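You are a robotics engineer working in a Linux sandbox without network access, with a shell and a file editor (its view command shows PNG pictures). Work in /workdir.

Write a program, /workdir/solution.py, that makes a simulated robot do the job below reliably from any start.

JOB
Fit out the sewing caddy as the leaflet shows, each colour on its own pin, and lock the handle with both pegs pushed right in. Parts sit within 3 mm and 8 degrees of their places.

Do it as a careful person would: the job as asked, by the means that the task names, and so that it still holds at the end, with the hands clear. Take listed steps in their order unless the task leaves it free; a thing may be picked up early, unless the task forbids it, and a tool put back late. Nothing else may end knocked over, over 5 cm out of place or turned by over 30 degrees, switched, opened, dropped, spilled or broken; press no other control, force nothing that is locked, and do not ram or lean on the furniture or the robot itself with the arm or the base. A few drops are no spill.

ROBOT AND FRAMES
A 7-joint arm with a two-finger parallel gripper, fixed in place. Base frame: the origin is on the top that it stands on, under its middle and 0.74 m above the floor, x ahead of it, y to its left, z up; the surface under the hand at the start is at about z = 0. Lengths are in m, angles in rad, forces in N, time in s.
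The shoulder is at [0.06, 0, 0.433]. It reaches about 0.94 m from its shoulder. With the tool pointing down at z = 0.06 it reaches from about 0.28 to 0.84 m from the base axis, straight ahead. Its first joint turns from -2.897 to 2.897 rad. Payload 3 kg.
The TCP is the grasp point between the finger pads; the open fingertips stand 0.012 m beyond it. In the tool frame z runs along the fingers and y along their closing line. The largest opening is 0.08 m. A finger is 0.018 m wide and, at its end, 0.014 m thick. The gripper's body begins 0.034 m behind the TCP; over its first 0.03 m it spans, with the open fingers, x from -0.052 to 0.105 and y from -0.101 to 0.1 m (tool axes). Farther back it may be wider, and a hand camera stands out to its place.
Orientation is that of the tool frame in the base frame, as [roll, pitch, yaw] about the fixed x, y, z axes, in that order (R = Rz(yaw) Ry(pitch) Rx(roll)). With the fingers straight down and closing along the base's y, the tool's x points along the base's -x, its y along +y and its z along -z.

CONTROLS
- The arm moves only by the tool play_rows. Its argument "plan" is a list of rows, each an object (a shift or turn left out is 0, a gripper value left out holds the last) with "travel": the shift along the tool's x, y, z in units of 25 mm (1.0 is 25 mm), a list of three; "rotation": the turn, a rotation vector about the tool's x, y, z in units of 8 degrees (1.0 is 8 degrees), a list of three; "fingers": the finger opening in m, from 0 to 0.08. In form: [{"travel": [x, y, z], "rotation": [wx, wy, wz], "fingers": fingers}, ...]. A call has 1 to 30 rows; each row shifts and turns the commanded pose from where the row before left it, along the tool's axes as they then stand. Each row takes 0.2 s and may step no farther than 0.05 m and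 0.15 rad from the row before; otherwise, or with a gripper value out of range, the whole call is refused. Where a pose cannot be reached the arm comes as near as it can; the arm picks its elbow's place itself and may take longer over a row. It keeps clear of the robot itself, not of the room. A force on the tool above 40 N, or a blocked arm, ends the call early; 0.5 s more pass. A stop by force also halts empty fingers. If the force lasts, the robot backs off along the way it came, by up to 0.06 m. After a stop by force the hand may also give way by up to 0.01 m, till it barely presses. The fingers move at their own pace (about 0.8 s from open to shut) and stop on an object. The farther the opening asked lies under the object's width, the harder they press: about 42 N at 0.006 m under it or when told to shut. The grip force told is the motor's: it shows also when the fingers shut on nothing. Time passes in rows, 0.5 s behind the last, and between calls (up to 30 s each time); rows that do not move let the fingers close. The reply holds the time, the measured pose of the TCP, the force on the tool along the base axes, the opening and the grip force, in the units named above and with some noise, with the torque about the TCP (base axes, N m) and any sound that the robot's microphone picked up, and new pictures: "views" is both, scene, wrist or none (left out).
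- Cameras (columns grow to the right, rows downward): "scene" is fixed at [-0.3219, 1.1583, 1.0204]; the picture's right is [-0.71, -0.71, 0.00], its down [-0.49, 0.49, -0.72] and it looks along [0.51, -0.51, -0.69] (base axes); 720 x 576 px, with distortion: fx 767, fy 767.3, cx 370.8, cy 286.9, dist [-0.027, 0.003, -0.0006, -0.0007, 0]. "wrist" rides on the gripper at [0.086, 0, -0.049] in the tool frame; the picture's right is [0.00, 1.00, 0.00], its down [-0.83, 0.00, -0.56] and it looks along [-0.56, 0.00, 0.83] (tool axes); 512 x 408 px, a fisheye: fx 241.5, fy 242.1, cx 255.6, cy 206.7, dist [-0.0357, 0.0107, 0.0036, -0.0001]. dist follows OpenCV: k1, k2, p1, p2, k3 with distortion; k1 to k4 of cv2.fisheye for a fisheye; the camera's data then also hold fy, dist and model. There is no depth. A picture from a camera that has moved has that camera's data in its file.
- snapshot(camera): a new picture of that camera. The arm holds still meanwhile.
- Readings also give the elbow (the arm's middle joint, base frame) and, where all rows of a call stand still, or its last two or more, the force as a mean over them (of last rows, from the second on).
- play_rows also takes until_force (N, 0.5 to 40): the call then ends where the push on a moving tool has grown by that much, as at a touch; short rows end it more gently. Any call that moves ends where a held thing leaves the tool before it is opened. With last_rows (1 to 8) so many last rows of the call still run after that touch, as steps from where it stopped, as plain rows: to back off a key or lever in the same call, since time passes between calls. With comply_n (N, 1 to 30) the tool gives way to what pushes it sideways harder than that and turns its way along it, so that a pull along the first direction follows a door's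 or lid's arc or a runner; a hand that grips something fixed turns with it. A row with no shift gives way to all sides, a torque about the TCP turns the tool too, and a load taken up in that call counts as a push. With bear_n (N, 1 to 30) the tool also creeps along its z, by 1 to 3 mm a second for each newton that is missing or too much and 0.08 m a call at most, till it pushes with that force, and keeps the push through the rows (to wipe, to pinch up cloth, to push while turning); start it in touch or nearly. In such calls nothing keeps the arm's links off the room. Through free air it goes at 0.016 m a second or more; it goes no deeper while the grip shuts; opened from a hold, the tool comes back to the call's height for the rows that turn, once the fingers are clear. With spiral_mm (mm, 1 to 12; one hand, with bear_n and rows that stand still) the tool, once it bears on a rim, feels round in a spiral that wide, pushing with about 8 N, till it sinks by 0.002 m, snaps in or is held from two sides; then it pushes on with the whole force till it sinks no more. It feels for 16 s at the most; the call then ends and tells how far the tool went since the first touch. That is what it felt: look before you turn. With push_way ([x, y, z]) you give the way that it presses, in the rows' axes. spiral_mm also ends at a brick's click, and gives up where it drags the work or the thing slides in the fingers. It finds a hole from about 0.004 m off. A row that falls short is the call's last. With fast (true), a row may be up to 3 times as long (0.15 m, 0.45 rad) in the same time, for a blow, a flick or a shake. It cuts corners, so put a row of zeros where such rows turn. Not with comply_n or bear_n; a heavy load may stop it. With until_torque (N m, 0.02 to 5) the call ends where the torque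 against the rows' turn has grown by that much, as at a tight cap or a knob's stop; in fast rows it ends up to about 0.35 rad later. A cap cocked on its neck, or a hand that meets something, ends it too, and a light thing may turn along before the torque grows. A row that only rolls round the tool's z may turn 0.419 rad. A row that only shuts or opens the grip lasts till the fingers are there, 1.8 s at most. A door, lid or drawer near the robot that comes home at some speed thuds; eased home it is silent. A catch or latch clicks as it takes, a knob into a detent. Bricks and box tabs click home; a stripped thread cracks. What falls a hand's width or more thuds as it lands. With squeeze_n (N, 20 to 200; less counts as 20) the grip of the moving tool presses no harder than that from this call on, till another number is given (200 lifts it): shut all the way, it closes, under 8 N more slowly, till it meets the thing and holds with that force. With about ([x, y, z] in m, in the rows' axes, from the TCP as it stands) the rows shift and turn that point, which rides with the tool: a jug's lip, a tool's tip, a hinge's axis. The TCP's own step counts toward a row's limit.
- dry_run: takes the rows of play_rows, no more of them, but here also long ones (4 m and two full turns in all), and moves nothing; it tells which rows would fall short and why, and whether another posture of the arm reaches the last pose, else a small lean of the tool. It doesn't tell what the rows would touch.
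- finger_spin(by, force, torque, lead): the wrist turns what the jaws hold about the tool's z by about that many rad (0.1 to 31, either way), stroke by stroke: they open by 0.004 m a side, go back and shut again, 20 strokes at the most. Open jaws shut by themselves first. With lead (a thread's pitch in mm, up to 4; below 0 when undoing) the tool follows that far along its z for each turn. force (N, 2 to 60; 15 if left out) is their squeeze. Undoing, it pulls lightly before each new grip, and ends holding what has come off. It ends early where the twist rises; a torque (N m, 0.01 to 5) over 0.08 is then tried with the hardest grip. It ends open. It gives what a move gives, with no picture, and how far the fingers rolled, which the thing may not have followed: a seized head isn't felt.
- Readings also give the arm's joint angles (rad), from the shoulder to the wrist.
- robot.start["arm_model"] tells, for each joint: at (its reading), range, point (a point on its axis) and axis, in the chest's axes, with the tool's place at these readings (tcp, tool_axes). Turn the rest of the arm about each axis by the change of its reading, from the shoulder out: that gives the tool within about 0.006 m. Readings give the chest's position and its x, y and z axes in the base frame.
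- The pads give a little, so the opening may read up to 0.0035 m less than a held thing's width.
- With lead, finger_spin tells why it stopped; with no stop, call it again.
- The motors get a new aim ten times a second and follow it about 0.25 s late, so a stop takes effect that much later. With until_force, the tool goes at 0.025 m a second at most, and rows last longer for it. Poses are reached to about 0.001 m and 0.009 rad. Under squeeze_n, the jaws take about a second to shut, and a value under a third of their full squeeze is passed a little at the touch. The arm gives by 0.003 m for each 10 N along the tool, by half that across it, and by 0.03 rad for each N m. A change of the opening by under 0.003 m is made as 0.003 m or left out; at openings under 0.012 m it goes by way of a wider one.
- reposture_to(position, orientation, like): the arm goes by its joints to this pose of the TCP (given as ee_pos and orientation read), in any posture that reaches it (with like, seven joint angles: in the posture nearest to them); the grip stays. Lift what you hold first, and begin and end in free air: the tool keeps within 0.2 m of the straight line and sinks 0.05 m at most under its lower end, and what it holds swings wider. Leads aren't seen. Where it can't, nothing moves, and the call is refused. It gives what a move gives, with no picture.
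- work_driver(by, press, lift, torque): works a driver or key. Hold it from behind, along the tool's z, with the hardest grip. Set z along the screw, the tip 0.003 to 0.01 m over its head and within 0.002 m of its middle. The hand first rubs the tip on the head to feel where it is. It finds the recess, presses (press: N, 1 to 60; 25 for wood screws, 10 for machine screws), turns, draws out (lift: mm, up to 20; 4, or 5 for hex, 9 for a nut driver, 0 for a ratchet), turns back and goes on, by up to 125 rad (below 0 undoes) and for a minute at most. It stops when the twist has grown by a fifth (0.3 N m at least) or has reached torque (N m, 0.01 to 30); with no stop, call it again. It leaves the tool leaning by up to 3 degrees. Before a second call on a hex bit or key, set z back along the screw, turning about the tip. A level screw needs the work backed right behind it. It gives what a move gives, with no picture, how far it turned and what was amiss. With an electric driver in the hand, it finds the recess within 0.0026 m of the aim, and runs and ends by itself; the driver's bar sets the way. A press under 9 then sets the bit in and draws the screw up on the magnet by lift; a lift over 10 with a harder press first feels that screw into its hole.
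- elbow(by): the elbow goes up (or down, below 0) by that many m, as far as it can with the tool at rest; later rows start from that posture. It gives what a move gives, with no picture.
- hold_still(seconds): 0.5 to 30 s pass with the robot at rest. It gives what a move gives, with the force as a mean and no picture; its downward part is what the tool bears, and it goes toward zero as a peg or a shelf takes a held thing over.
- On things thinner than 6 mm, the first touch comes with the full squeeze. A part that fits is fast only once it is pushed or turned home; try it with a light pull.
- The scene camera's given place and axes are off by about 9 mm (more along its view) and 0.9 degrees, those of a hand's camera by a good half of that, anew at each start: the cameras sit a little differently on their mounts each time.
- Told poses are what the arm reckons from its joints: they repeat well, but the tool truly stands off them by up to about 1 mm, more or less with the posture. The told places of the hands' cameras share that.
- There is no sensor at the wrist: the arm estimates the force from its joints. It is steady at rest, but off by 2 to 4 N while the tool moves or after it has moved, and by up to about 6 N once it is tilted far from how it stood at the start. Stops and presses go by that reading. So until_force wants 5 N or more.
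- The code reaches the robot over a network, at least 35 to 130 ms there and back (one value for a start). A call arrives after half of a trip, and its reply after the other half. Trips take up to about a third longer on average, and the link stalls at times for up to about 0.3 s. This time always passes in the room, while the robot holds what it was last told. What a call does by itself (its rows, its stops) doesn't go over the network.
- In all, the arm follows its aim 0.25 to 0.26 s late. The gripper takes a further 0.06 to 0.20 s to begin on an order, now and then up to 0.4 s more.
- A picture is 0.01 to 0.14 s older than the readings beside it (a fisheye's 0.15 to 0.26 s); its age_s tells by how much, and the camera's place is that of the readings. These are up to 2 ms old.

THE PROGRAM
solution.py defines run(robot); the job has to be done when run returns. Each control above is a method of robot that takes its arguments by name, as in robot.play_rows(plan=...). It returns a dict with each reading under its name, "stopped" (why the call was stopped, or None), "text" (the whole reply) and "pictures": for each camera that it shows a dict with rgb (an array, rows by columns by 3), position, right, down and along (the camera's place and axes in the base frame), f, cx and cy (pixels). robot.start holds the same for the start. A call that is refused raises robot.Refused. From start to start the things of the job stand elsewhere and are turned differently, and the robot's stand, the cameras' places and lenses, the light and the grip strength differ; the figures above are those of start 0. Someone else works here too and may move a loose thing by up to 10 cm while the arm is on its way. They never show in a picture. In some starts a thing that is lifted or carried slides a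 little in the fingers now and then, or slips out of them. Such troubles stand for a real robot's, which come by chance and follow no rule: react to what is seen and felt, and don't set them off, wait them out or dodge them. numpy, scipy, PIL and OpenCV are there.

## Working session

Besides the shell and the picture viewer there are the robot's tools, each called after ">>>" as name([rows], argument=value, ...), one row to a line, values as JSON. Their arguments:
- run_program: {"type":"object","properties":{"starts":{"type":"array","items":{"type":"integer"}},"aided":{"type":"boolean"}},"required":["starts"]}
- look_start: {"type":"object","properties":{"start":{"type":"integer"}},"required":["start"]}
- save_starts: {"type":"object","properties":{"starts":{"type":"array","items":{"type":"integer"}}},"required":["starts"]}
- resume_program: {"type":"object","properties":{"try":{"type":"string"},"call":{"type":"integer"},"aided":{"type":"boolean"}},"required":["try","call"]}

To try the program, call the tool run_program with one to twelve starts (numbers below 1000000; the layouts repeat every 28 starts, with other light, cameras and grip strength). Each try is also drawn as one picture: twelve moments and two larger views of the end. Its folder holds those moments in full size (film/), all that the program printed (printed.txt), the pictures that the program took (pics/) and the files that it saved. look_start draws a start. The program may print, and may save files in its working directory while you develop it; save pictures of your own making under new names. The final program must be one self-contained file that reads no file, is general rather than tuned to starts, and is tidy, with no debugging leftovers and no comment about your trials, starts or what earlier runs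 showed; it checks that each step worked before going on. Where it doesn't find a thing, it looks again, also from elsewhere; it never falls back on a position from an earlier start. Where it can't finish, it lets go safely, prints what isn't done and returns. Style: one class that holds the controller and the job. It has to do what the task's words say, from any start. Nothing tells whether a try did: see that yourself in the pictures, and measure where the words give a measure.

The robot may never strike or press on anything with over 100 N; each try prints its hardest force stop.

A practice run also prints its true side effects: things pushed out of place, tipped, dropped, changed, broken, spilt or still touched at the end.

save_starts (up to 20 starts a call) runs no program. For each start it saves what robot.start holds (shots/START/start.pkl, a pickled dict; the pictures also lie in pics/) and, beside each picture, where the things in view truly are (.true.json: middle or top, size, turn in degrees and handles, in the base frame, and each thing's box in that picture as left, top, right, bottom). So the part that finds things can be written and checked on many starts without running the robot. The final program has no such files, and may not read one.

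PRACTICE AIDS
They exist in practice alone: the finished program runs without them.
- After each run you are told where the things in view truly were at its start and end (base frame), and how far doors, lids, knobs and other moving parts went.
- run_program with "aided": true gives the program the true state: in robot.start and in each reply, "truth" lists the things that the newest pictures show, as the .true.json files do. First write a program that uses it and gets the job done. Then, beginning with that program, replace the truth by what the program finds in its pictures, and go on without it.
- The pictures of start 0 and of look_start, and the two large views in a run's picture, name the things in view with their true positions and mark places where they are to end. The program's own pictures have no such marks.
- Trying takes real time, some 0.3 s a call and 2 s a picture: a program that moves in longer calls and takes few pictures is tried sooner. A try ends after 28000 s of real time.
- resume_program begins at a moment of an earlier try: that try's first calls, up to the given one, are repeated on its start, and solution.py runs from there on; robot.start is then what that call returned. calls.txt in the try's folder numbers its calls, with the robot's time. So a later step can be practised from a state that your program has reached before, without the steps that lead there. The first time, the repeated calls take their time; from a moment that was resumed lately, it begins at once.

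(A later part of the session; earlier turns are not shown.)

```bash
cd /workdir/dev; ls src; wc -l src/*; cat src/42_find.py
```

```text
00_head.py
10_geometry.py
12_colour.py
15_consts.py
20_models.py
30_arm.py
40_fit.py
42_find.py
45_look.py
50_plan.py
60_hand.py
70_job.py
    30 src/00_head.py
   250 src/10_geometry.py
    48 src/12_colour.py
    61 src/15_consts.py
   192 src/20_models.py
   246 src/30_arm.py
   108 src/40_fit.py
   288 src/42_find.py
    97 src/45_look.py
   198 src/50_plan.py
   156 src/60_hand.py
   135 src/70_job.py
  1809 total
    # ------------------------------------------------------------ finding

    def colour_match(self, item, view, offsets):
        """How well a thing's faces show their colours, less what shows of its own colour around it."""
        camera, where, shape = self.camera(view), self.placed(item, view), item.shape
        eye, middle = camera[:3, 3], apply(where, shape.middle)
        rays = unit(apply(along(middle - eye, middle), DISC * shape.radius) - eye)
        depth, faces = cast(shape, where, eye, rays)
        spots = eye + rays * np.where(faces < 0, norm(middle - eye), depth)[:, None]
        seen = self.in_sight(spots, view)
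        spots, faces, rays = spots[seen], faces[seen], rays[seen]
        if shape is THIMBLE:
            dull = mirrored(shape, where, spots, faces, rays)[:, 2] < 0
            faces[dull & (np.array(shape.colours)[faces] == "shine")] = -1
        tones = sample(view.tones, project(view.lens, camera, spots + offsets[:, None]))
        colours = np.array([COLOURS[name] for name in shape.colours])
        inside = likeness(tones[:, faces >= 0], colours[faces[faces >= 0]]).sum(1)
        beside = likeness(tones[:, faces < 0], np.array(COLOURS[item.mark[0]])).sum(1) if item.mark else 0
        return inside / ((faces >= 0).sum() + beside + 1)

    def agreement(self, item, views, offsets=np.zeros((1, 3)), by_edges=0.5):
        """How well the views show the thing, from 0 to 1, with its pose shifted by each of the offsets.

        A divider's short edges count more: only they tell where it is along its length.
        """
        edge, colour, count = np.zeros(len(offsets)), np.zeros(len(offsets)), 0
        for view in views:
            points, tangents = self.edges(item, view, max(2.5, 60 * item.shape.radius))
            if len(points) > 4:
                camera = self.camera(view)
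                ahead, pixels = (project(view.lens, camera, points + step * tangents) for step in (1e-5, 0))
                dx, dy = unit(ahead - pixels).T
                grain = sample(view.grain, project(view.lens, camera, points + offsets[:, None]))
                weights = 1 + 3 * ("divider" in item.name) * (np.abs(tangents @ self.placed(item, view)[:3, 0]) < 0.5)
                edge += (grain * np.c_[dx * dx - dy * dy, 2 * dx * dy]).sum(2) @ weights
                colour += self.colour_match(item, view, offsets) * weights.sum()
                count += weights.sum()
        return np.maximum(edge, 0) ** by_edges * colour ** (1 - by_edges) / (count + 6 * len(views) + 1)

    def best_of(self, item, views, guesses, offsets, keep=3, by_edges=0.5):
        """Tries the guesses, each shifted by all the offsets, and gives the best poses."""
        tried = []
        for item.pose in guesses:
            scores = self.agreement(item, views, offsets, by_edges)
            tried.append((scores.max(), shift(*offsets[scores.argmax()]) @ item.pose))
        return [where for _, where in sorted(tried, key=lambda pair: -pair[0])[:keep]]

    def polish(self, item, views, guesses, freedom):
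        """Fits the thing from each guess and keeps the best; gives its agreement."""
        fitted = []
        for item.pose in guesses:
            self.refine([(item, freedom)], views, (5, 4, 3, 2))
            fitted.append((self.agreement(item, views)[0], item.pose))
        score, item.pose = max(fitted, key=lambda pair: pair[0])
        return score

    def ground_plan(self, views, heights):
        """Level grids round the robot, and a function that tells how the views agree on a colour there."""
        grid = np.stack(np.meshgrid(*GROUND, heights, indexing="ij"), -1)
        points, sightings, voters = grid.reshape(-1, 3), [], np.full(grid.size // 3, 0.5)
        within = self.mat.pose is None or distance(WORKPLACE, self.mat.pose, points) < 0
        for view in views:
            camera = self.camera(view)
            near = np.flatnonzero(within & (norm(points - camera[:3, 3], axis=1) < (0.55 if view.on_hand else 3)))
            near = near[self.in_sight(points[near], view)]
            sightings.append((near, sample(view.tones, project(view.lens, camera, points[near]))))
            voters[near] += 1

        def votes(colour):
            total = np.zeros(len(points))
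            for seen, tones in sightings:
                total[seen] += likeness(tones, np.array(COLOURS[colour]))
            return (total / voters).reshape(grid.shape[:3]).max(2)

        return grid[:, :, 0] * (1, 1, 0), votes

    @staticmethod
    def best_oblong(grid, evidence, half, hollow=(0, 0)):
        """The level pose at which an oblong of this half length and width, less a hollow, covers most evidence."""
        ticks = np.arange(-round(norm(half) / CELL), round(norm(half) / CELL) + 1) * CELL
        window, fits = np.dstack(np.meshgrid(ticks, ticks, indexing="ij")), []
        for spin in (turn("z", angle) for angle in np.arange(0, 180, 1.5) * DEG):
            outer, inner = ((np.abs(window @ spin[:2, :2]) < size).all(2).astype(float) for size in (half, hollow))
            sums = cv2.filter2D(evidence, -1, outer - inner)
            fits.append((sums.max(), shift(*grid.reshape(-1, 3)[sums.argmax()]) @ spin))
        return max(fits, key=lambda fit: fit[0])[1]

    def find_mat(self, views):
        """Finds the mat, with the leaflet on it facing the robot; tells whether both show."""
        self.set_mat(None)
        grid, votes = self.ground_plan(views, [MAT_TOP * MM])
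        places = self.best_oblong(grid, votes("mat") - 0.7 * votes("table") - 0.05, MAT.boxes[1, 1, :2]) @ HALF_TURNS
        self.set_mat(min(places, key=lambda where: inverse(where)[1, 3]))
        return all(self.agreement(item, views, by_edges=0)[0] > SEEN / 2 for item in (self.mat, self.leaflet))

    def set_mat(self, where):
        self.mat.pose = self.table.pose = self.rests.pose = where
        self.leaflet.pose = None if where is None else where @ LEAFLET_ON_MAT

    def find_caddy(self, views):
        """Finds the caddy afresh by its rim, the same way round as before if it is known; tells whether it shows."""
        last, self.caddy.pose = self.caddy.pose, None
        self.follow_caddy()
        grid, votes = self.ground_plan(views, [MAT_TOP * MM + CADDY_OUTSIDE[2] - 3 * MM])
        places = self.best_oblong(grid, ridges(votes("walnut")), CADDY_OUTSIDE[:2], CADDY_INSIDE) @ HALF_TURNS
        guesses = [shift(z=7.5 * MM) @ place @ turn("z", k * DEG) for place in places for k in (-3, 0, 3)
                   if last is None or gap(place, last)[1] < 90 * DEG]
        guesses = self.best_of(self.caddy, views, guesses, 3 * SQUARE)
        score = self.polish(self.caddy, views, guesses, slack(5, 3, 2, 3))
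        if score < SEEN:
            self.caddy.pose = last
        self.follow_caddy()
        return score >= SEEN

    def follow_caddy(self):
        for part in self.parts:
            if part.fitted is not None:
                part.pose = None if self.caddy.pose is None else self.caddy.pose @ part.fitted

    def find_pads(self, views):
        """Sets the hand's camera roughly, so that the dark pads show where they should."""
        ticks = np.arange(-15, 15.1, 1.5) * MM
        offsets, contrast = np.array(list(product(ticks, repeat=3))), 0
        for view in views:
            points = pad_edges(view.opening)[0] - offsets[:, None]
            outer, inner = (sample(view.tones[..., 2], project(view.lens, self.mount, points + side * PAD_NORMALS))
                            for side in SIDES)
            contrast = contrast + (outer - inner).mean(1)
        self.mount = shift(*offsets[contrast.argmax()]) @ self.mount
        self.refine([], views, (3, 2), calibrate=True)

    def ground(self, points):
        """How high the table, the mat, its rests or the caddy are at these points."""
        eye = points.mean(0) + 3 * UP
        rays = unit(points - eye)
        return eye[2] + rays[:, 2] * np.min([cast(item.shape, item.pose, eye, rays)[0]
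                                             for item in (self.table, self.mat, self.rests, self.caddy)], 0)

    def rested(self, part, axis, place):
        """The pose of a small part with its axis that way, its mark over the place and its foot on the ground."""
        where = along(axis, place - part.mark[1] * MM * axis)
        return shift(z=self.ground(place[None])[0] - apply(where, part.points)[:, 2].min()) @ where

    def vacant(self, places, heights):
        """Which places have no known part, nor the leaflet or the robot's stand, at any of these heights."""
        columns = np.array([places + height * UP for height in heights])
        return np.all([distance(other.shape, other.pose, columns, 0.01).min(0) > 4 * MM for other in self.obstacles()
                       if other.name not in ("table", "mat", "rests", "caddy")], 0)

    def on_mat(self, points):
        return distance(MAT, self.mat.pose, points * (1, 1, 0) + 7 * MM * UP) < 0

    def over_caddy(self, points):
        return (np.abs(apply(inverse(self.caddy.pose), points)[..., :2]) < CADDY_INSIDE).all(-1)

    def blobs(self, part, grid, votes):
        """The places where a small part's colour shows most as a patch of its size, clear of known things."""
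        votes, size = cv2.GaussianBlur(votes(part.mark[0]), (0, 0), 0.7), round(part.shape.radius / CELL) + 1
        ring = cv2.circle(np.zeros((2 * size + 1,) * 2, np.uint8), (size, size), size, 1)
        votes, places = (votes - 0.85 * cv2.dilate(votes, ring)).ravel(), grid.reshape(-1, 3)
        votes *= self.vacant(places, np.arange(0.012, 0.1, 0.015)) * (1 - 0.6 * self.over_caddy(places))
        for _ in range(5):
            best = votes.argmax()
            yield places[best], votes[best]
            votes[norm(places - places[best], axis=1) < 18 * MM] = 0

    def fit_small(self, part, views, place):
        """Fits a small part in any attitude that it could keep at this place; gives its agreement."""
        rough = [self.rested(part, axis, place) for axis in [UP, *SPINS[::3, :3, 0]]]
        mark = part.mark[1] * MM * UP
        place = apply(self.best_of(part, views, rough, 6 * SQUARE, keep=1, by_edges=0.2)[0], mark)
        level = np.ptp(self.ground(place + part.shape.radius * SPINS[:, :3, 0])) < 2 * MM
        guesses = [self.rested(part, axis, place) for axis in ATTITUDES[:2 + len(SPINS) if level else None]]
        fits = []
        for guess in self.best_of(part, views, guesses, 2.5 * CUBE, keep=4):
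            score, axis = self.polish(part, views, [guess], LOOSE), part.pose[:3, 2]
            if abs(axis[2]) > np.cos((30 if level else 6) * DEG):
                upright = self.rested(part, UP * np.sign(axis[2]), apply(part.pose, mark))
                score = self.polish(part, views, [upright], RESTING)
            elif abs(axis[2]) > 0.25:
                score *= 0.6 if level else 0.9
            if distance(CADDY, self.caddy.pose, apply(part.pose, part.points)).min() < -3 * MM:
                score *= 0.5
            if part.shape is PEG and self.over_caddy(part.pose[:3, 3]):
                score *= 0.6
            where, part.pose = part.pose, None
            fits.append((score * self.vacant(apply(where, [mark]), [0])[0], where))
        score, part.pose = max(fits, key=lambda fit: fit[0])
        return score

    def find_small(self, part, views, plan):
        """Tries the part's last place, then the likeliest patches of its colour; gives the best agreement."""
        fits, places = [], list(self.blobs(part, *plan))
        if part.last is not None:
            places.insert(0, (apply(part.last, part.mark[1] * MM * UP) * (1, 1, 0), max(places[0][1], 0.01)))
        for place, strength in places:
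            if fits and (fits[-1][0] > SURE or strength < 0.25 * fits[0][2]):
                break
            fits.append((self.fit_small(part, views, place), part.pose, strength))
        score, part.pose, _ = max(fits, key=lambda fit: fit[0] * max(fit[2], 0) ** 0.2)
        return score

    def fit_long(self, part, views, guesses, freedom):
        """The agreement and pose of a long part's best fit from these guesses; it may not run through a thing."""
        score = self.polish(part, views, guesses, freedom)
        core = apply(part.pose, part.points * (1, 0, 1))
        overlap = sum((distance(other.shape, other.pose, core) < -1.5 * MM).mean()
                      for other in self.obstacles() if other is not part and other is not self.rests)
        return score * max(1 - 4 * overlap, 0), part.pose

    def fit_standing(self, part, views, guess):
        guesses = [guess @ turn("z", k * DEG) for k in (-4, -2, 0, 2, 4)]
        return self.fit_long(part, views, self.best_of(part, views, guesses, 2.5 * SQUARE, keep=2), slack(3, 1, 1, 2))

    def fit_tumbled(self, part, views, standing):
        """Fits a long part that has fallen over near this standing pose, or on to something there."""
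        middle = shift(*part.shape.middle)
        centre = standing @ shift(z=0.06)
        guesses = [centre @ turn("z", yaw * DEG) @ turn("x", roll * DEG) @ inverse(middle)
                   for yaw in range(-21, 22, 3) for roll in (0, 30, -30, 60, -60, 75, -75, 90, -90, 105, -105)]
        offsets = np.array(list(product([0], range(-90, 91, 4), range(-57, 4, 4)))) * MM @ standing[:3, :3].T
        slides = np.array(list(product(range(-44, 45, 2), (-2, 0, 2), (-2, 0, 2)))) * MM @ standing[:3, :3].T
        fits = []
        for rough in self.best_of(part, views, guesses, offsets, keep=6, by_edges=0.3):
            rough = shift(z=max(-apply(rough, part.points)[:, 2].min(), 0)) @ rough
            guesses = [rough @ middle @ turn("y", y * DEG) @ turn("z", z * DEG) @ flip @ inverse(middle)
                       for y, z in [(0, 0), *product((-5, -1.5, 1.5, 5), repeat=2)] for flip in (np.eye(4), FLIP)]
            fits.append(self.fit_long(part, views, self.best_of(part, views, guesses, slides, keep=2), LOOSE))
        return max(fits, key=lambda fit: fit[0])

    def find_long(self, part, views):
        """Finds a divider or the handle standing in its rest or under its last place; else anywhere, or fallen."""
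        places = [self.mat.pose @ part.rest]
        if part.last is not None:
            places.append(shift(*apply(part.last, part.shape.middle)[:2], MAT_TOP * MM)
                          @ turn("z", np.arctan2(*part.last[1::-1, 0])))
        fits = [self.fit_standing(part, views, place) for place in places]
        if part.last is not None:
            fits.append(self.fit_long(part, views, self.best_of(part, views, [part.last], 2 * CUBE, keep=1), LOOSE))
        if max(score for score, _ in fits) < SURE:
            part.pose = None
            top = MAT_TOP * MM + part.points[:, 2].max() - 5 * MM
            grid, votes = self.ground_plan(views, [top])
            evidence = votes(part.shape.colours[0]) * self.vacant(grid, [top]) * self.on_mat(grid)
            where = self.best_oblong(grid, ridges(evidence), (part.points[:, 0].max(), 5 * MM))
            fits.append(self.fit_standing(part, views, shift(z=MAT_TOP * MM) @ where))
        if part.lost or max(score for score, _ in fits) < SURE:
            fits.append(self.fit_tumbled(part, views, places[-1]))
        score, part.pose = max(fits, key=lambda fit: fit[0])
        return score

    def fit_seated(self, part, views):
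        """Fits a part as being in its seat at any depth, a divider also with one end up; gives its agreement."""
        seat = self.caddy.pose @ part.seat
        axis, tips = seat[:3, 2], np.linspace(-0.5, 0.5, 9) * part.entry / part.points[:, 0].max()
        guesses = [seat @ shift(z=4 * MM) @ turn("y", tip) for tip in (tips if "divider" in part.name else [0])]
        guesses = self.best_of(part, views, guesses, np.arange(-4, part.entry / MM)[:, None] * MM * axis, keep=2)
        score = self.polish(part, views, guesses, np.r_[0.4 * MM + 3 * MM * np.abs(axis), [2 * DEG] * 3])
        if "divider" in part.name and self.off_seat(part)[1] > part.entry - 5 * MM:
            slides = np.arange(-20, 21)[:, None] * MM * part.pose[:3, 0]
            score = self.polish(part, views, self.best_of(part, views, [part.pose], slides, keep=1), RESTING)
        return score

    def find_parts(self, parts, views):
        """Finds these parts in the views; those that don't show are left without a pose."""
        for part in parts:
            part.pose = None
        plan = self.ground_plan(views, np.array([12, 25, 45, 70]) * MM)
        for part in sorted(parts, key=lambda part: -part.shape.radius):
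            fits = [(self.find_small(part, views, plan) if part.mark else self.find_long(part, views), part.pose)]
            if part.last is not None and gap(part.last, self.caddy.pose @ part.seat)[0] < part.entry + 0.03:
                fits.append((1.2 * self.fit_seated(part, views), part.pose))
            score, where = max(fits, key=lambda fit: fit[0])
            part.sure = score > SURE and abs(where[2, 2]) > 0.99 and part.shape is not THIMBLE
            part.pose, part.last = (where, where) if score > SEEN else (None, part.last)

    def track(self, item, views, ways, freedom, by_edges=0.8):
        """Refits a thing that may have slid a little along these ways; gives its agreement."""
        offsets = np.array(list(product(range(-9, 10), repeat=len(ways)))) @ ways * 1.5 * MM
        scores = self.agreement(item, views, offsets @ views[0].tool[:3, :3].T if item.held else offsets)
        slid = shift(*offsets[scores.argmax()]) @ item.pose
        score = self.polish(item, views, [item.pose], freedom)
        stayed = item.pose
        if gap(slid, stayed)[0] > (1 if item is self.caddy else 2.5) * MM:
            if self.polish(item, views, [slid], np.maximum(freedom, RESTING)) < 1.12 * score:
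                item.pose = stayed
        return self.agreement(item, views, by_edges=by_edges)[0]
```

```bash
cd /workdir/dev; cat src/20_models.py; cat src/15_consts.py
```

```text
# ---------------------------------------------------------------- the things (sizes in mm)

PINS = dict(red=-102, orange=-64, yellow=-19, green=19, blue=64, purple=102)
FLOOR = 20

CADDY = solid(
    box(-126, 126, -81, 81, 10, FLOOR, "felt"),
    *[box(-135, 135, 81 * s, 90 * s, 10, 50, "walnut") for s in SIDES],
    *[box(126 * s, 135 * s, -81, 81, 10, 50, "walnut") for s in SIDES],
    *[box(120.5 * s, 126 * s, 3.4 * t, 8 * t, FLOOR, 47.5, "walnut") for s in SIDES for t in SIDES],
    *[box(x + 3.4 * t, x + 8 * t, 75.5 * s, 81 * s, FLOOR, 47.5, "walnut")
      for x in (-42, 42) for s in SIDES for t in SIDES],
    *[box(146 * s, 151 * s, -13.5, 13.5, 11, 49.5, "brass") for s in SIDES],
    *[box(135 * s, 146 * s, 8.4 * t, 13.5 * t, 11, 49.5, "brass") for s in SIDES for t in SIDES],
    *[lathe([(2.5, FLOOR), (2.5, 51.5, "brass"), (1.8, 54.5, "brass"), (0, 54.5, "brass")], x, 43)
      for x in PINS.values()],
    lathe([(28, FLOOR), (28, 28.5, "wood"), (24, 28.5, "wood"), (24, FLOOR, "wood")], -82, -42),
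    lathe([(16.2, FLOOR), (16.2, 40, "wood"), (11.3, 40, "wood"), (11.3, FLOOR, "wood")], -18, -42),
    lathe([(12, FLOOR), (12, 46, "wood"), (6.4, 46, "wood")], 21, -42),
    lathe([(6.4, 46), (4.7, 58, "wood"), (0, 58, "wood")], 21, -42),
    lathe([(13, FLOOR), (13, 50, "wood"), (2, 50, "wood")], 83, -42),
    lathe([(2, 50), (2, 66, "brass"), (0, 66, "brass")], 83, -42))
CADDY_OUTSIDE, CADDY_INSIDE = np.array([135, 90, 50]) * MM, np.array([126, 81]) * MM
LONG_DIVIDER = solid(
    box(-38.6, 38.6, -3, 3, 0, 36, "wood"),
    *[box(45.4 * s, 125.5 * s, -3, 3, 0, 36, "wood") for s in SIDES],
    *[box(38.6 * s, 45.4 * s, -3, 3, 0, 18, "wood") for s in SIDES])
CROSS_DIVIDER = solid(
    box(-80.5, 80.5, -3, 3, 18, 36, "wood"), *[box(3.4 * s, 80.5 * s, -3, 3, 0, 18, "wood") for s in SIDES])
HANDLE = solid(
    box(-145.2, 145.2, -7.5, 7.5, 111, 125, "walnut"),
    *[box(135.5 * s, 145.5 * s, -7.8, 7.8, 0, 111, "walnut") for s in SIDES])
REELS = {colour: solid(lathe([
    (3.3, 8), (3.3, 0, "hollow"), (14.5, 0, "wood"), (14.5, 3.5, "wood"), (13.6, 3.5, "wood"), (13.6, 48.5, colour),
    (14.5, 48.5, "wood"), (14.5, 52, "wood"), (3.3, 52, "wood"), (3.3, 44, "hollow")])) for colour in PINS}
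PINCUSHION = solid(lathe([
    (0, 0), (23, 0, "wood"), (23, 37, "wood"), (22, 37, "wood"),
    *[(22 * np.cos(a), 37 + 20 * np.sin(a), "velvet") for a in np.arange(15, 91, 15) * DEG]]))
THIMBLE = solid(lathe([
    (0, 15), (7.2, 15, "steel"), (7.2, 0, "steel"), (10.1, 0, "shine"), (9.4, 17, "shine"), (8.2, 20.9, "shine"),
    (0.1, 21.2, "shine"), (0, 23, "shine")]))
NEEDLE_CASE = solid(lathe([
    (0, 0), (10, 0, "black"), (10, 51.5, "black"), (11, 51.5, "brass"), (11, 67, "brass"), (7, 74, "brass"),
    (0, 74, "brass")]))
BOBBIN = solid(lathe([(2.7, 0), (10.5, 0, "pink"), (10.5, 12, "pink"), (2.7, 12, "pink"), (2.7, 0, "hollow")]))
PEG = solid(lathe([(0, 0), (1.9, 0, "wood"), (3.9, 3, "wood"), (3.9, 24, "wood")]),
            lathe([(3.9, 24), (9, 24, "cream"), (9, 40, "cream"), (0, 40, "cream")]))

# Where a divider can lie on the caddy's rim, its top edge standing out: x, y and the turn of its pose.
LEDGES = [(x, -67.5 * s, 90 - 90 * s) for x in (0, 48, -48) for s in SIDES] + [(112.5 * s, 0, 90 * s) for s in SIDES]

MAT_TOP = 9
MAT = solid(box(-360, 360, -259.5, 259.5, 5, MAT_TOP - 0.3, "wood"), box(-352, 352, -251.5, 251.5, 8, MAT_TOP, "mat"))
TABLE = solid(box(-1200, 1200, -1200, 1200, -50, 0, "table"), box(-360, 360, -259.5, 259.5, -50, 6, "table"),
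              box(-1200, 1200, 275, 400, 0, 900, "paper"), box(740, 900, -1200, 275, 0, 900, "paper"))
RESTS = solid(
    *[box(224 * s, 242 * s, -218, -192, MAT_TOP, 17, "wood") for s in SIDES],
    *[box(224 * s, 242 * s, 7 * t - 205, 13.3 * t - 205, 17, 20, "wood") for s in SIDES for t in SIDES],
    *[box(206 * s, 217 * s, -213, -197, MAT_TOP, 22, "wood") for s in SIDES],
    *[box(x - 7, x + 7, 7, 24, MAT_TOP, 17, "wood") for x in (-93, 93)],
    *[box(x - 8.5, x + 8.5, y - 7, y + 7, MAT_TOP, 17, "wood") for x in (-215, -275) for y in (-100, 12)],
    *[box(-352, -324, y - 12, y + 12, MAT_TOP, 27, "wood") for y in (-230, 51)],
    *[box(340 + 11.5 * s, 340 + 17 * s, -6.5, 27.5, MAT_TOP, 25, "wood") for s in SIDES],
    *[box(323, 357, 10.5 + 11.5 * s, 10.5 + 17 * s, MAT_TOP, 25, "wood") for s in SIDES])
WORKPLACE = solid(box(-480, 725, -520, 250, -50, 200, "wood"))
LEAFLET = solid(box(-210, 210, 0, 3, 0, 297, "paper"), box(-210, 210, 3, 80, 0, 160, "paper"))
LEAFLET_ON_MAT = shift(0, 62.6 * MM, 15 * MM) @ turn("x", -30.8 * DEG)
PEDESTAL = solid(box(-300, 147, -130, 217, 67, 102, "black"), lathe([(100, 102), (100, 520, "paper")], 50, 0))

PAD_LINES = np.array([[(8.8, 1.5, 9.4), (8.8, 7, 9.4)], [(8.8, 9.4, 8), (8.8, 9.4, -5)],
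                      [(-6.9, 6, -6.6), (-6.9, 1.5, -6.6)]])
PAD_NORMALS = np.repeat([(0, 0, 1), (0, 1, 0), (-1, 0, 0), (0, 0, 1), (0, -1, 0), (-1, 0, 0)], 8, 0) * MM
BODY = solid(box(-22, 22, -103, 103, -108, -32, "paper"))
PALM = solid(
    box(-20, 20, -94, 94, -45, -34, "paper"), box(-20, 20, -101, 101, -108, -45, "paper"),
    box(-52, -20, -17, 17, -80, -43, "black"),
    box(76, 108, -13, 13, -80, -48, "black"), box(20, 90, -10, 10, -96, -72, "black"),
    lathe([(44, -158), (44, -108, "paper")]), lathe([(36, -150), (36, -112, "paper"), (0, -112, "paper")], -37, -37))


def fingers(opening):
    y = opening / 2 / MM
    return solid(*[box(-x, x, (y + inner) * s, (y + outer) * s, z0, z1, "black") for s in SIDES
                   for x, inner, outer, z0, z1 in ((9, 0, 14, -6, 12), (10, 7, 20, -16, -6), (10.5, 12, 26, -34, -16))])


def pad_edges(opening):
    """Points and directions of the pads' tips, outer edges and far top edges, as the hand's camera sees them."""
    ends = PAD_LINES * MM + (0, opening / 2, 0)
    ends = np.vstack([ends, ends * (1, -1, 1)])
    ways = ends[:, 1:] - ends[:, :1]
    return (ends[:, :1] + spread(8, 1) * ways).reshape(-1, 3), unit(ways[:, 0]).repeat(8, 0)


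def thing(name, shape, where=None, mark=None, **more):
    return SimpleNamespace(name=name, shape=shape, pose=where, mark=mark, held=False, berth=0, **more)


def at(x, y, z, axis="z", angle=0):
    return shift(x * MM, y * MM, z * MM) @ turn(axis, angle * DEG)


def grasp(point, lean, back):
    """The tool's pose over a frame: leaning about the closing line, y, and staying so many mm back."""
    return point @ turn("y", lean * DEG) @ FLIP @ shift(z=-back * MM)


def peg_rescues():
    """Holds for a peg that is hard to get at: by its pin, askew on its head, or by its ends as a jaw sweeps it in."""
    holds = [Hold(3, grasp(at(0, 0, 11), lean, 7), 7.8 * MM) for lean in range(-180, 180, 15)]
    for skew, lean, s in product((18, -18, 33, -33), range(-30, 31, 15), SIDES):
        over = grasp(at(0, 0, 32, "x", skew), 90 * s + lean, 7 + abs(lean) / 15)
        holds.append(Hold(5 + abs(skew) / 20, over, 23 * MM, rough=True))
    holds += [Hold(7, grasp(at(0, 0, 33), 90 * s, 11.5), 18 * MM, rough=True) for s in SIDES]
    offsets = [(5, 0), (8.5, 0), (8, 5), (8, -5)]
    for skew, sweep, s, (back, aside) in product((0, 12, -12), (0, 16, -16), SIDES, offsets):
        over = grasp(at(aside, 0, 20, "x", 90 * s) @ turn("z", skew * DEG), 0, back)
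        holds.append(Hold(3 + abs(skew) / 6 + abs(sweep) / 8 + abs(aside) / 5, over, 40 * MM,
                          at(0, 0, sweep), 2 * abs(sweep) * MM, rough=True))
    return holds


def handle_rescues():
    """Holds for a handle that has fallen over: by an arm."""
    return [Hold(3 + back / 5, grasp(at(140.5 * s, 0, z, "z", 90), lean * t, back), 10 * MM, rough=True)
            for s, t, z, back, lean in product(SIDES, SIDES, (80, 45), (3, 8, 11), range(40, 151, 10))]


def divider_rescues(inner, outer):
    """Holds for a divider that has fallen over, so many mm from its middle.

    It is pinched across its width. Or, where a finger can get under its top edge, it is rocked up by the
    closing jaws till it lies flat between them; but not near an end, where it would swivel away.
    """
    holds = []
    for x, s, t, back, rock, lean in product(inner, SIDES, SIDES, (0, 4), (20, 32, 42), (0, 20, -20)):
        lift = 33 * np.tan(rock * DEG)
        holds.append(Hold(1.5 + x / 40 + back / 2, grasp(at(x * t, 0, 35), lean, back), 6 * MM,
                          at(0, 0, 35, "x", rock * s) @ at(0, -lift * s, -35), 2 * lift * MM))
    for x, s, t, back, skew in product(inner + outer, SIDES, SIDES, (6, 10, 12), (0, 12, -12, 18, -18, 24, -24)):
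        over = grasp(at(x * t, 0, 18, "x", 90 * s + skew), 0, back - 0.3 * abs(skew))
        holds.append(Hold(x / 80 + back / 4 + abs(skew) / 10, over, 36 * MM))
    return holds


def kit():
    """The parts in the leaflet's order.

    A mark is the colour that a small part is known by, and how high on the part that is; a long
    part has a rest on the mat instead. A seat is the part's pose in the caddy, the entry how far
    back along its z it is clear of that. A hold, the best first, is a point (x, z) of the part,
    how far the TCP stays behind that point, and the hand's roll about the part's x. Rescues are
    further holds for a part that does not stand upright.
    """
    def part(name, shape, seat, entry, width, holds, mark=None, rest=None, flips=False, rescues=()):
        alike, middle = SPINS if mark else HALF_TURNS, shape.middle
        holds = [Hold(0.4 * rank, at(x, 0, z, "x", roll) @ turn("y", lean) @ FLIP @ shift(z=-back * MM),
                      (width + 5 * bool(roll)) * MM)
                 for rank, (x, z, back, roll) in enumerate(holds) for lean in LEANS]
        if mark and shape is not PEG:
            holds += [Hold(3, shift(*middle) @ turn("x", 90 * DEG * s) @ shift(z=-back * MM), 2 * middle[2])
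                      for s in SIDES for back in (5, 8.5)]
        points = skin(shape, 6 * MM)
        return thing(
            name, shape, mark=mark, rest=rest, seat=seat, entry=entry * MM, holds=holds, points=points,
            rescues=list(rescues), ends=middle + np.outer(SIDES, (0 if mark else points[:, 0].max(), 0, 0)),
            alike=np.vstack([alike, shift(*2 * middle) @ FLIP @ alike]) if flips else alike,
            last=None, sure=False, lost=False, fitted=None, shifts=0, tries=0, presses=0)

    return [
        part("long divider", LONG_DIVIDER, at(0, 0, FLOOR), 30, 6,
             [(x, 35, back, 0) for back in (0, 3) for x in (0, 22, -22, 62, -62, 95, -95)],
             rest=at(0, 15.5, MAT_TOP), rescues=divider_rescues((20, 60), (100, 116))),
        *[part("cross divider", CROSS_DIVIDER, at(42 * s, 0, FLOOR, "z", 90), 30, 6,
               [(x * t, 33, 0, 0) for x in (18, 60) for t in SIDES],
               rest=at(30 * s - 245, -44.5, MAT_TOP, "z", 90), rescues=divider_rescues((20, 40), (60, 72)))
          for s in SIDES],
        *[part(f"{colour} reel", REELS[colour], at(x, 43, FLOOR), 34.5, 29,
               [(0, 42, 0, 0), (0, 44, 4, 0), (0, 44, 8, 0)], (colour, 26), flips=True) for colour, x in PINS.items()],
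        part("pincushion", PINCUSHION, at(-82, -42, FLOOR), 8.5, 46, [(0, 32, 4, 0), (0, 34, 8, 0)], ("velvet", 45)),
        part("thimble", THIMBLE, at(21, -42, 46), 12, 20, [(0, 11, 4, 0), (0, 12, 7, 0), (0, 11, 9, 0)], ("shine", 12)),
        part("needle case", NEEDLE_CASE, at(-18, -42, FLOOR), 20, 22,
             [(0, 60, 0, 0), (0, 60, 6, 0), (0, 60, 9, 0), (0, 30, 8, 0)], ("brass", 62)),
        part("bobbin", BOBBIN, at(83, -42, 50), 16, 21, [(0, 6, 8, 0), (0, 8, 8.5, 0)], ("pink", 6), flips=True),
        part("handle", HANDLE, at(0, 0, 16), 33.5, 16,
             [(70, 118, 0, 0), (0, 118, 0, 0), *[(0, 118, 0, 40 * s) for s in SIDES]],
             rest=at(-338, -89.5, MAT_TOP, "z", 90), rescues=handle_rescues()),
        *[part("peg", PEG, at(127 * s, 0, 36, "y", 90 * s), 24, 18,
               [(0, z, back, 0) for z, back in ((38, 5), (38, 7.5), (41, 5), (41, 7.5), (40, 9.5))], ("cream", 32),
               rest=at(200 * s, -203.5, 28, "y", 90 * s), rescues=peg_rescues()) for s in SIDES]]


# ---------------------------------------------------------------- settings

def slack(across, up, tilt, spin):
    """How far a fit may move a thing (mm and degrees), along and about the axes that it is told in."""
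    return np.array([across * MM, across * MM, up * MM, tilt * DEG, tilt * DEG, spin * DEG])


SIDES = (1, -1)
SPINS = np.array([turn("z", angle) for angle in np.arange(0, 360, 15) * DEG])
FINE_SPINS = np.array([turn("z", angle * DEG) for angle in (0, 5, -5)])
HALF_TURNS = SPINS[::12]
FLIP = turn("x", np.pi)

# Moving: a row's units, the arm's give for each newton, its build, and the levels and sidesteps of its detours.
ROW = np.repeat([25 * MM, 8 * DEG], 3)
GIVE = 0.3 * MM
STRETCHED_ELBOW, TWISTED_ARM = 0.47, 1.5
WRIST_RADIUS, ELBOW_RADIUS = 0.062, 0.085
FOREARM = [(0, -0.04), (0, 0.02), (0, 0.078), (0.25, 0), (0.22, 0.06), (0.5, 0.01)]
HUB = np.array([0.4, 0, 0])
HIGH_POSTURE = np.array([np.nan, -0.4, 0, 2.6, 0, 0.95, np.nan])
DETOURS = list(product(np.arange(0.09, 0.37, 0.03), np.array([(0, 0), (0.05, 0), (0, 0.05), (0, 0.12), (0.15, 0)])))
ROOM = 22 * MM

# Seeing: the grids that are searched, the agreement at which a thing counts as found, and the slack of the fits.
GAMMA = 1.6
GAZE = shift(0.086, 0, -0.048) @ turn("y", -20 * DEG)
DISC = 1.15 * np.array([(x, y, 0) for x, y in product(np.linspace(-1, 1, 21), repeat=2) if np.hypot(x, y) < 1.01])
SQUARE = np.array(list(product(range(-3, 4), range(-3, 4), [0]))) * MM
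CUBE = np.array(list(product(range(-3, 4), range(-3, 4), (-1.5, 0, 1.5)))) * MM
CELL = 6 * MM
GROUND = np.arange(-0.4, 1.2, CELL), np.arange(-1.1, 1.1, CELL)
ATTITUDES = [UP, -UP, *SPINS[:, :3, 0], *(SPINS[::3] @ turn("y", 35 * DEG))[:, :3, 2]]
SEEN, SURE = 0.22, 0.42
FIXED = slack(1e-3, 1e-3, 1e-3, 1e-3)
LOOSE = slack(3, 1.5, 10, 10)
RESTING = slack(1, 0.3, 0.3, 1)
STEADY = slack(1.5, 0.3, 0.15, 0.5)
IN_HAND = np.array([0.1 * MM, 0.4 * MM, 0.1 * MM, 0.3 * DEG, 1.5 * DEG, 0.3 * DEG])

# What is looked at on the mat (mm), from how far (mm), from which side and how far off the vertical (degrees).
TOUR = [((-280, -130), 270, 0, 25), ((-260, -150), 250, -90, 20), ((-30, -140), 240, 180, 20),
        ((0, -140), 250, -90, 20), ((0, -140), 240, 70, 12), ((30, -140), 240, 0, 20), ((200, -270), 250, 135, 10),
        ((290, -100), 260, 180, 25), ((290, -90), 260, -90, 20), ((340, -110), 230, 60, 15)]
OUTSKIRTS = np.array([(480, -60, 20), (60, -380, 20), (-260, -380, 20), (0, -140, 20), (400, 150, 20)]) * MM
TOUR_OPENINGS = [0.08, 0.08, 0.05, 0.03, 0.015, 0.065, 0.08, 0.08, 0.08, 0.08]

# Handling: room for the fingers, the tried leans and spots, and the offsets for feeling into a seat.
ATTEMPTS = 16
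PLAY = 7 * MM
HOVER, RETREAT, BERTH = 65 * MM, 40 * MM, 10 * MM
LEANS = np.union1d(np.arange(-140, 141, 10), [-135, -45, 45, 135]) * DEG
ROCKS = np.array([shift(z=4 * MM) @ turn("x", angle * DEG) @ shift(z=-4 * MM) for angle in (0, 6.5, -6.5)])
SPOTS = np.array([shift(x * MM, y * MM, 9 * MM) for x in range(-320, 321, 20) for y in range(-225, 40, 20)])
FORECOURT = np.array([shift(x * MM, -0.37, 0) @ SPINS[k] for x in range(-240, 101, 60) for k in (-1, 0, 1, 11, 12, 13)])
FARTHEST_SHOVE = 45 * MM
HOPELESS = 50
SWIRL = np.array([(np.cos(0.8 * k), np.sin(0.8 * k)) for k in range(24)]) * np.linspace(0.3, 1.8, 24)[:, None] * MM
PROBES = np.array([(0, 0), (0, 0), (1.3, 0), (-1.3, 0), (0, 1.2), (0, -1.2), (2.6, 0), (-2.6, 0)]) * MM
```

```bash
cd /workdir/dev; cat src/50_plan.py
```

```text
    # ------------------------------------------------------------ planning

    @contextmanager
    def in_thought(self):
        """Whatever is changed in the things meanwhile is only supposed."""
        kept = [dict(vars(item)) for item in self.things]
        yield
        for item, state in zip(self.things, kept):
            vars(item).update(state)

    def ways(self, part, places, paths, opening, extra=0):
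        """The best few of the hand's paths to these places, the cheapest first."""
        cost, joints = self.rate(np.stack(paths, 1), opening, part)
        cost = cost + extra
        return [Way(cost[k], places[k], paths[0][k], joints[k], opening) for k in np.argsort(cost)[:8]]

    @staticmethod
    def holds_for(part):
        return part.holds + part.rescues * int(part.pose[2, 2] < 0.95)

    def best_pick(self, part, hold):
        """The best way to take the part with this hold; where room is short, with less play and finer turns.

        A divider may be rocked a little in its rests, which lets the hand lean off what is near.
        """
        def way_to(turns, play, extra):
            places = (part.pose @ turns[:, None] @ part.alike @ hold.rock).reshape(-1, 4, 4)
            goals = places @ hold.pose
            paths = [*(goals @ shift(z=-HOVER * share) for share in (1, 0.5, 0.2)), shift(z=0.04) @ goals, goals]
            if hold.play and not part.mark:
                extra = np.where(places[:, 2, 2] > part.pose[2, 2], extra, np.inf)
            return self.ways(part, places, paths, hold.width + hold.play + play, extra)[0]

        if "divider" in part.name and part.pose[2, 2] >= 0.95:
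            return way_to(ROCKS, 2 * PLAY, np.arange(6) > 1)
        way = way_to(FINE_SPINS[:1], PLAY, 0)
        return way if np.isfinite(way.cost) else way_to(FINE_SPINS[:3 if part.mark else 1], PLAY / 2, 3)

    def placings(self, part, hold, errand):
        """The best ways to bring the part to one of an errand's places, coming along its z or from above."""
        goals = errand.places @ hold.pose
        backs = [errand.places @ shift(z=errand.entry * share) @ hold.pose for share in (1, 0.5)]
        first = errand.places @ shift(z=errand.entry + 12 * MM) @ hold.pose if errand.entry else shift(z=0.02) @ goals
        paths = [first, *backs, shift(z=0.04) @ first, goals @ shift(z=-RETREAT), goals]
        return self.ways(part, errand.places, paths, hold.width + 5 * MM, errand.extra)

    def plan(self, part, errands):
        """The hold and the errand that together cost least, or None."""
        holds, picks, best = self.holds_for(part), {}, Plan(np.inf, None, None, None)
        tilts = [hold.cost + tilt_cost(part.pose @ part.alike @ hold.rock @ hold.pose).min() for hold in holds]
        floors = [(tilt + errand.cost + tilt_cost(errand.places @ hold.pose).min(), k, errand)
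                  for k, (tilt, hold) in enumerate(zip(tilts, holds)) for errand in errands
                  if not (hold.rough and errand.entry)]
        for floor, k, errand in sorted(floors, key=lambda row: row[0]):
            if floor + 0.3 >= best.cost:
                break
            hold = holds[k]
            if k not in picks:
                picks[k] = self.best_pick(part, hold)
            cost = hold.cost + picks[k].cost + errand.cost
            if cost < best.cost:
                cost += self.placings(part, hold, errand)[0].cost
                best = min(best, Plan(cost, hold, picks[k], errand), key=lambda plan: plan.cost)
        return best if best.hold else None

    def seating(self, part):
        """The errand of bringing the part to its seat. A peg stops short, for the hand to clear the handle."""
        short = 10 * MM * (part.shape is PEG)
        return Errand(0, self.caddy.pose @ part.seat @ shift(z=short) @ part.alike[:len(SPINS)], part.entry - short)

    def free_spots(self, part, turns, hand=None):
        """Poses on the mat, first those where the part is most clear of things and of a hand at this pose."""
        spots = (self.mat.pose @ SPOTS[:, None] @ turns).reshape(-1, 4, 4)
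        points = apply(spots, part.points[::len(part.points) // 60])
        points = np.hstack([points, points * (1, 1, 0) + 40 * MM * UP])
        reach = norm((spots[:, :3, 3] - self.pivots[0])[:, :2], axis=1)
        way = norm(spots[:, :3, 3] - (self.tool if part.held else part.pose)[:3, 3], axis=1)
        cost = np.where(self.on_mat(points).all(1), (reach - 0.5) ** 2 / 2 + way / 16, np.inf)
        for other in self.obstacles() + [thing("hand", PALM, hand)] * (hand is not None):
            if other is not part and other is not self.mat and other is not self.table:
                ample = 0.04 if other is self.rests or other is self.leaflet and not part.mark else 0.14
                room = distance(other.shape, other.pose, points, ample).min(1)
                cost += np.where(room > 6 * MM, (1 - room / ample) ** 2 * ample, np.inf)
        return spots[[k for k in np.argsort(cost)[::3] if np.isfinite(cost[k])]]

    def regrasp_costs(self, part, places):
        """How hard it is, from each of these places on the mat, to take the part with a hold that suits its seat."""
        seats, costs = self.seating(part).places, []
        tilts = np.array([tilt_cost(places[0] @ part.alike @ hold.pose) + tilt_cost(seats @ hold.pose).min()
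                          for hold in part.holds])
        for k, variant in np.argwhere(tilts < tilts.min() + 0.01):
            if part.holds[k].cost < 3:
                goals = places @ part.alike[variant] @ part.holds[k].pose
                paths = np.stack([goals @ shift(z=-HOVER), goals], 1)
                costs.append(self.rate(paths, part.holds[k].width + PLAY, part)[0])
        return np.min(costs, 0)

    def shifting(self, part, hand=None):
        """Errands of putting the part down in a free spot: upright or on its side, or nearly so."""
        tipping = np.arctan2(part.points[:, 0].max(), part.shape.middle[2])
        stands = [(0, 0), (1.5, 0.3 * tipping), (3.5, 0.55 * tipping), (5, 90 * DEG), (7, 106 * DEG)]
        stands = [(0, 90 * DEG), (2, 128 * DEG)] if part.shape is PEG else stands if part.mark else stands[:1]
        spots = self.free_spots(part, SPINS[:1] if part.mark else SPINS[:12:2], hand)[:12]
        turns, errands = SPINS[::6] if part.mark else HALF_TURNS, []
        for k in range(0, len(spots), 3):
            frames, extra = (spots[k:k + 3, None] @ SPINS[::2 if part.mark else len(SPINS)]).reshape(-1, 4, 4), 0
            for cost, tilt in stands:
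                places = frames @ shift(z=-apply(turn("y", tilt), part.points)[:, 2].min()) @ turn("y", tilt)
                if tilt == 90 * DEG:
                    extra = self.regrasp_costs(part, places).repeat(len(turns))
                places = (places[:, None] @ turns).reshape(-1, 4, 4)
                errands.append(Errand(7 + cost + k / 2 + 8 * part.shifts, places, 0, extra))
        return errands + self.relaying(part)

    def relaying(self, part):
        """The errand, for a fallen long part, of laying it where it can be raised: a divider on the caddy's rim."""
        if part.mark or (self.tool @ part.pose if part.held else part.pose)[2, 2] >= 0.95:
            return []
        if part.shape is HANDLE:
            flat = at(0, 62.5, 7.8, "x", 90)
            places = np.vstack([self.free_spots(part, SPINS[::2] @ flat)[:60], self.mat.pose @ FORECOURT @ flat])
        else:
            places = self.caddy.pose @ [at(x, y, 53, "z", yaw) @ turn("x", 90 * DEG) for x, y, yaw in LEDGES]
        places = places[self.least_distance(apply(places, part.points), 0.01, part) > -1 * MM]
        if not len(places):
            return []
        costs, seats = [], self.seating(part).places
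        for hold, variant in product(part.rescues, part.alike):
            goals = places @ variant @ hold.rock @ hold.pose
            if tilt_cost(goals[0]) + (tilt := tilt_cost(seats @ hold.pose).min()) < 5.5:
                paths = np.stack([goals @ shift(z=-HOVER), goals], 1)
                costs.append(hold.cost + tilt + self.rate(paths, hold.width + hold.play + PLAY, part)[0])
        extra = np.min(costs, 0).repeat(2)
        return [Errand(7 + 8 * part.shifts, (places[:, None] @ HALF_TURNS).reshape(-1, 4, 4), 0, extra)]

    @staticmethod
    def cheapest(holds, way):
        """The least cost of any of the holds together with the way that goes with it."""
        least = np.inf
        for hold in holds:
            if hold.cost < least:
                least = min(least, hold.cost + way(hold).cost)
        return least

    def seating_effort(self, part):
        holds, errand = [hold for hold in part.holds + part.rescues if not hold.rough], self.seating(part)
        return self.cheapest(holds, lambda hold: self.placings(part, hold, errand)[0])

    def effort(self, part):
        """The least cost of taking the part, with any hold, plus the least of seating it, with any other."""
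        if part.pose is None:
            return self.seating_effort(part)
        return self.seating_effort(part) + self.cheapest(self.holds_for(part), lambda hold: self.best_pick(part, hold))

    def best_plan(self, part):
        """Straight to the seat if that is easy; else a stop on the mat, for a better hold, is weighed too."""
        plan = self.plan(part, [self.seating(part)])
        if part.shifts < 4 and (plan.cost > 7 if plan else np.isfinite(self.effort(part))):
            plan = self.plan(part, [self.seating(part), *self.shifting(part)])
        return plan

    def shoving(self, step):
        """The best way for the parted fingertips to come up to a wall, outside or in, to push the caddy this step."""
        ahead, walls = turn("z", np.arctan2(step[1], step[0])), (-CADDY_OUTSIDE[:2], CADDY_INSIDE)
        tips = np.array([shift(*unit(step)[:2] * wall) @ ahead @ at(-14, aside, 35) @ turn("y", lean)
                         for wall in walls for aside in (0, 52, -52) for lean in LEANS])
        goals = (self.caddy.pose @ tips[:, None] @ HALF_TURNS @ FLIP @ shift(z=-12 * MM)).reshape(-1, 4, 4)
        paths = [goals @ shift(z=-HOVER * share) for share in (1, 0.5, 0)]
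        return self.ways(None, goals, paths, 0.04, np.repeat([0, 2, 2, 1, 3, 3], 2 * len(LEANS)))[0]

    def peg_efforts(self, effort):
        """The efforts for the pegs that are still out, as they will be once everything else is in."""
        with self.in_thought():
            for part in self.parts[:-2]:
                part.fitted = part.seat
            self.follow_caddy()
            return [effort(peg) for peg in self.pegs if peg.fitted is None]

    def shove_cost(self, step, part):
        """How hard it is to push the caddy by this step, and after that to fit the part, if any, and the pegs."""
        cost = self.shoving(step).cost if norm(step) > 8 * MM else np.inf
        with self.in_thought():
            self.caddy.pose = self.caddy.pose @ shift(*step)
            self.follow_caddy()
            footprint = apply(self.caddy.pose, skin(CADDY, 8 * MM)) * (1, 1, 0) + 14 * MM * UP
            around = [self.rests, self.leaflet, *self.loose_parts()]
            if np.isinf(cost) or any(distance(other.shape, other.pose, footprint).min() < 0 for other in around):
                return np.inf
            cost += self.effort(part) if part else 0
            return cost + np.minimum(self.peg_efforts(self.effort), HOPELESS).sum() if np.isfinite(cost) else cost

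    def best_shove(self, part=None):
        """The least cost and the step of a push at one of the caddy's walls, as far as the caddy may be moved."""
        ways, done = SPINS[::6, :3, 0], self.caddy.shoved
        lengths = np.sqrt(np.maximum((ways @ done) ** 2 - done @ done + FARTHEST_SHOVE ** 2, 0)) - ways @ done
        steps = ways * np.maximum(lengths, 0)[:, None]
        return min(((self.shove_cost(step, part), step) for step in steps), key=lambda pair: pair[0])
```

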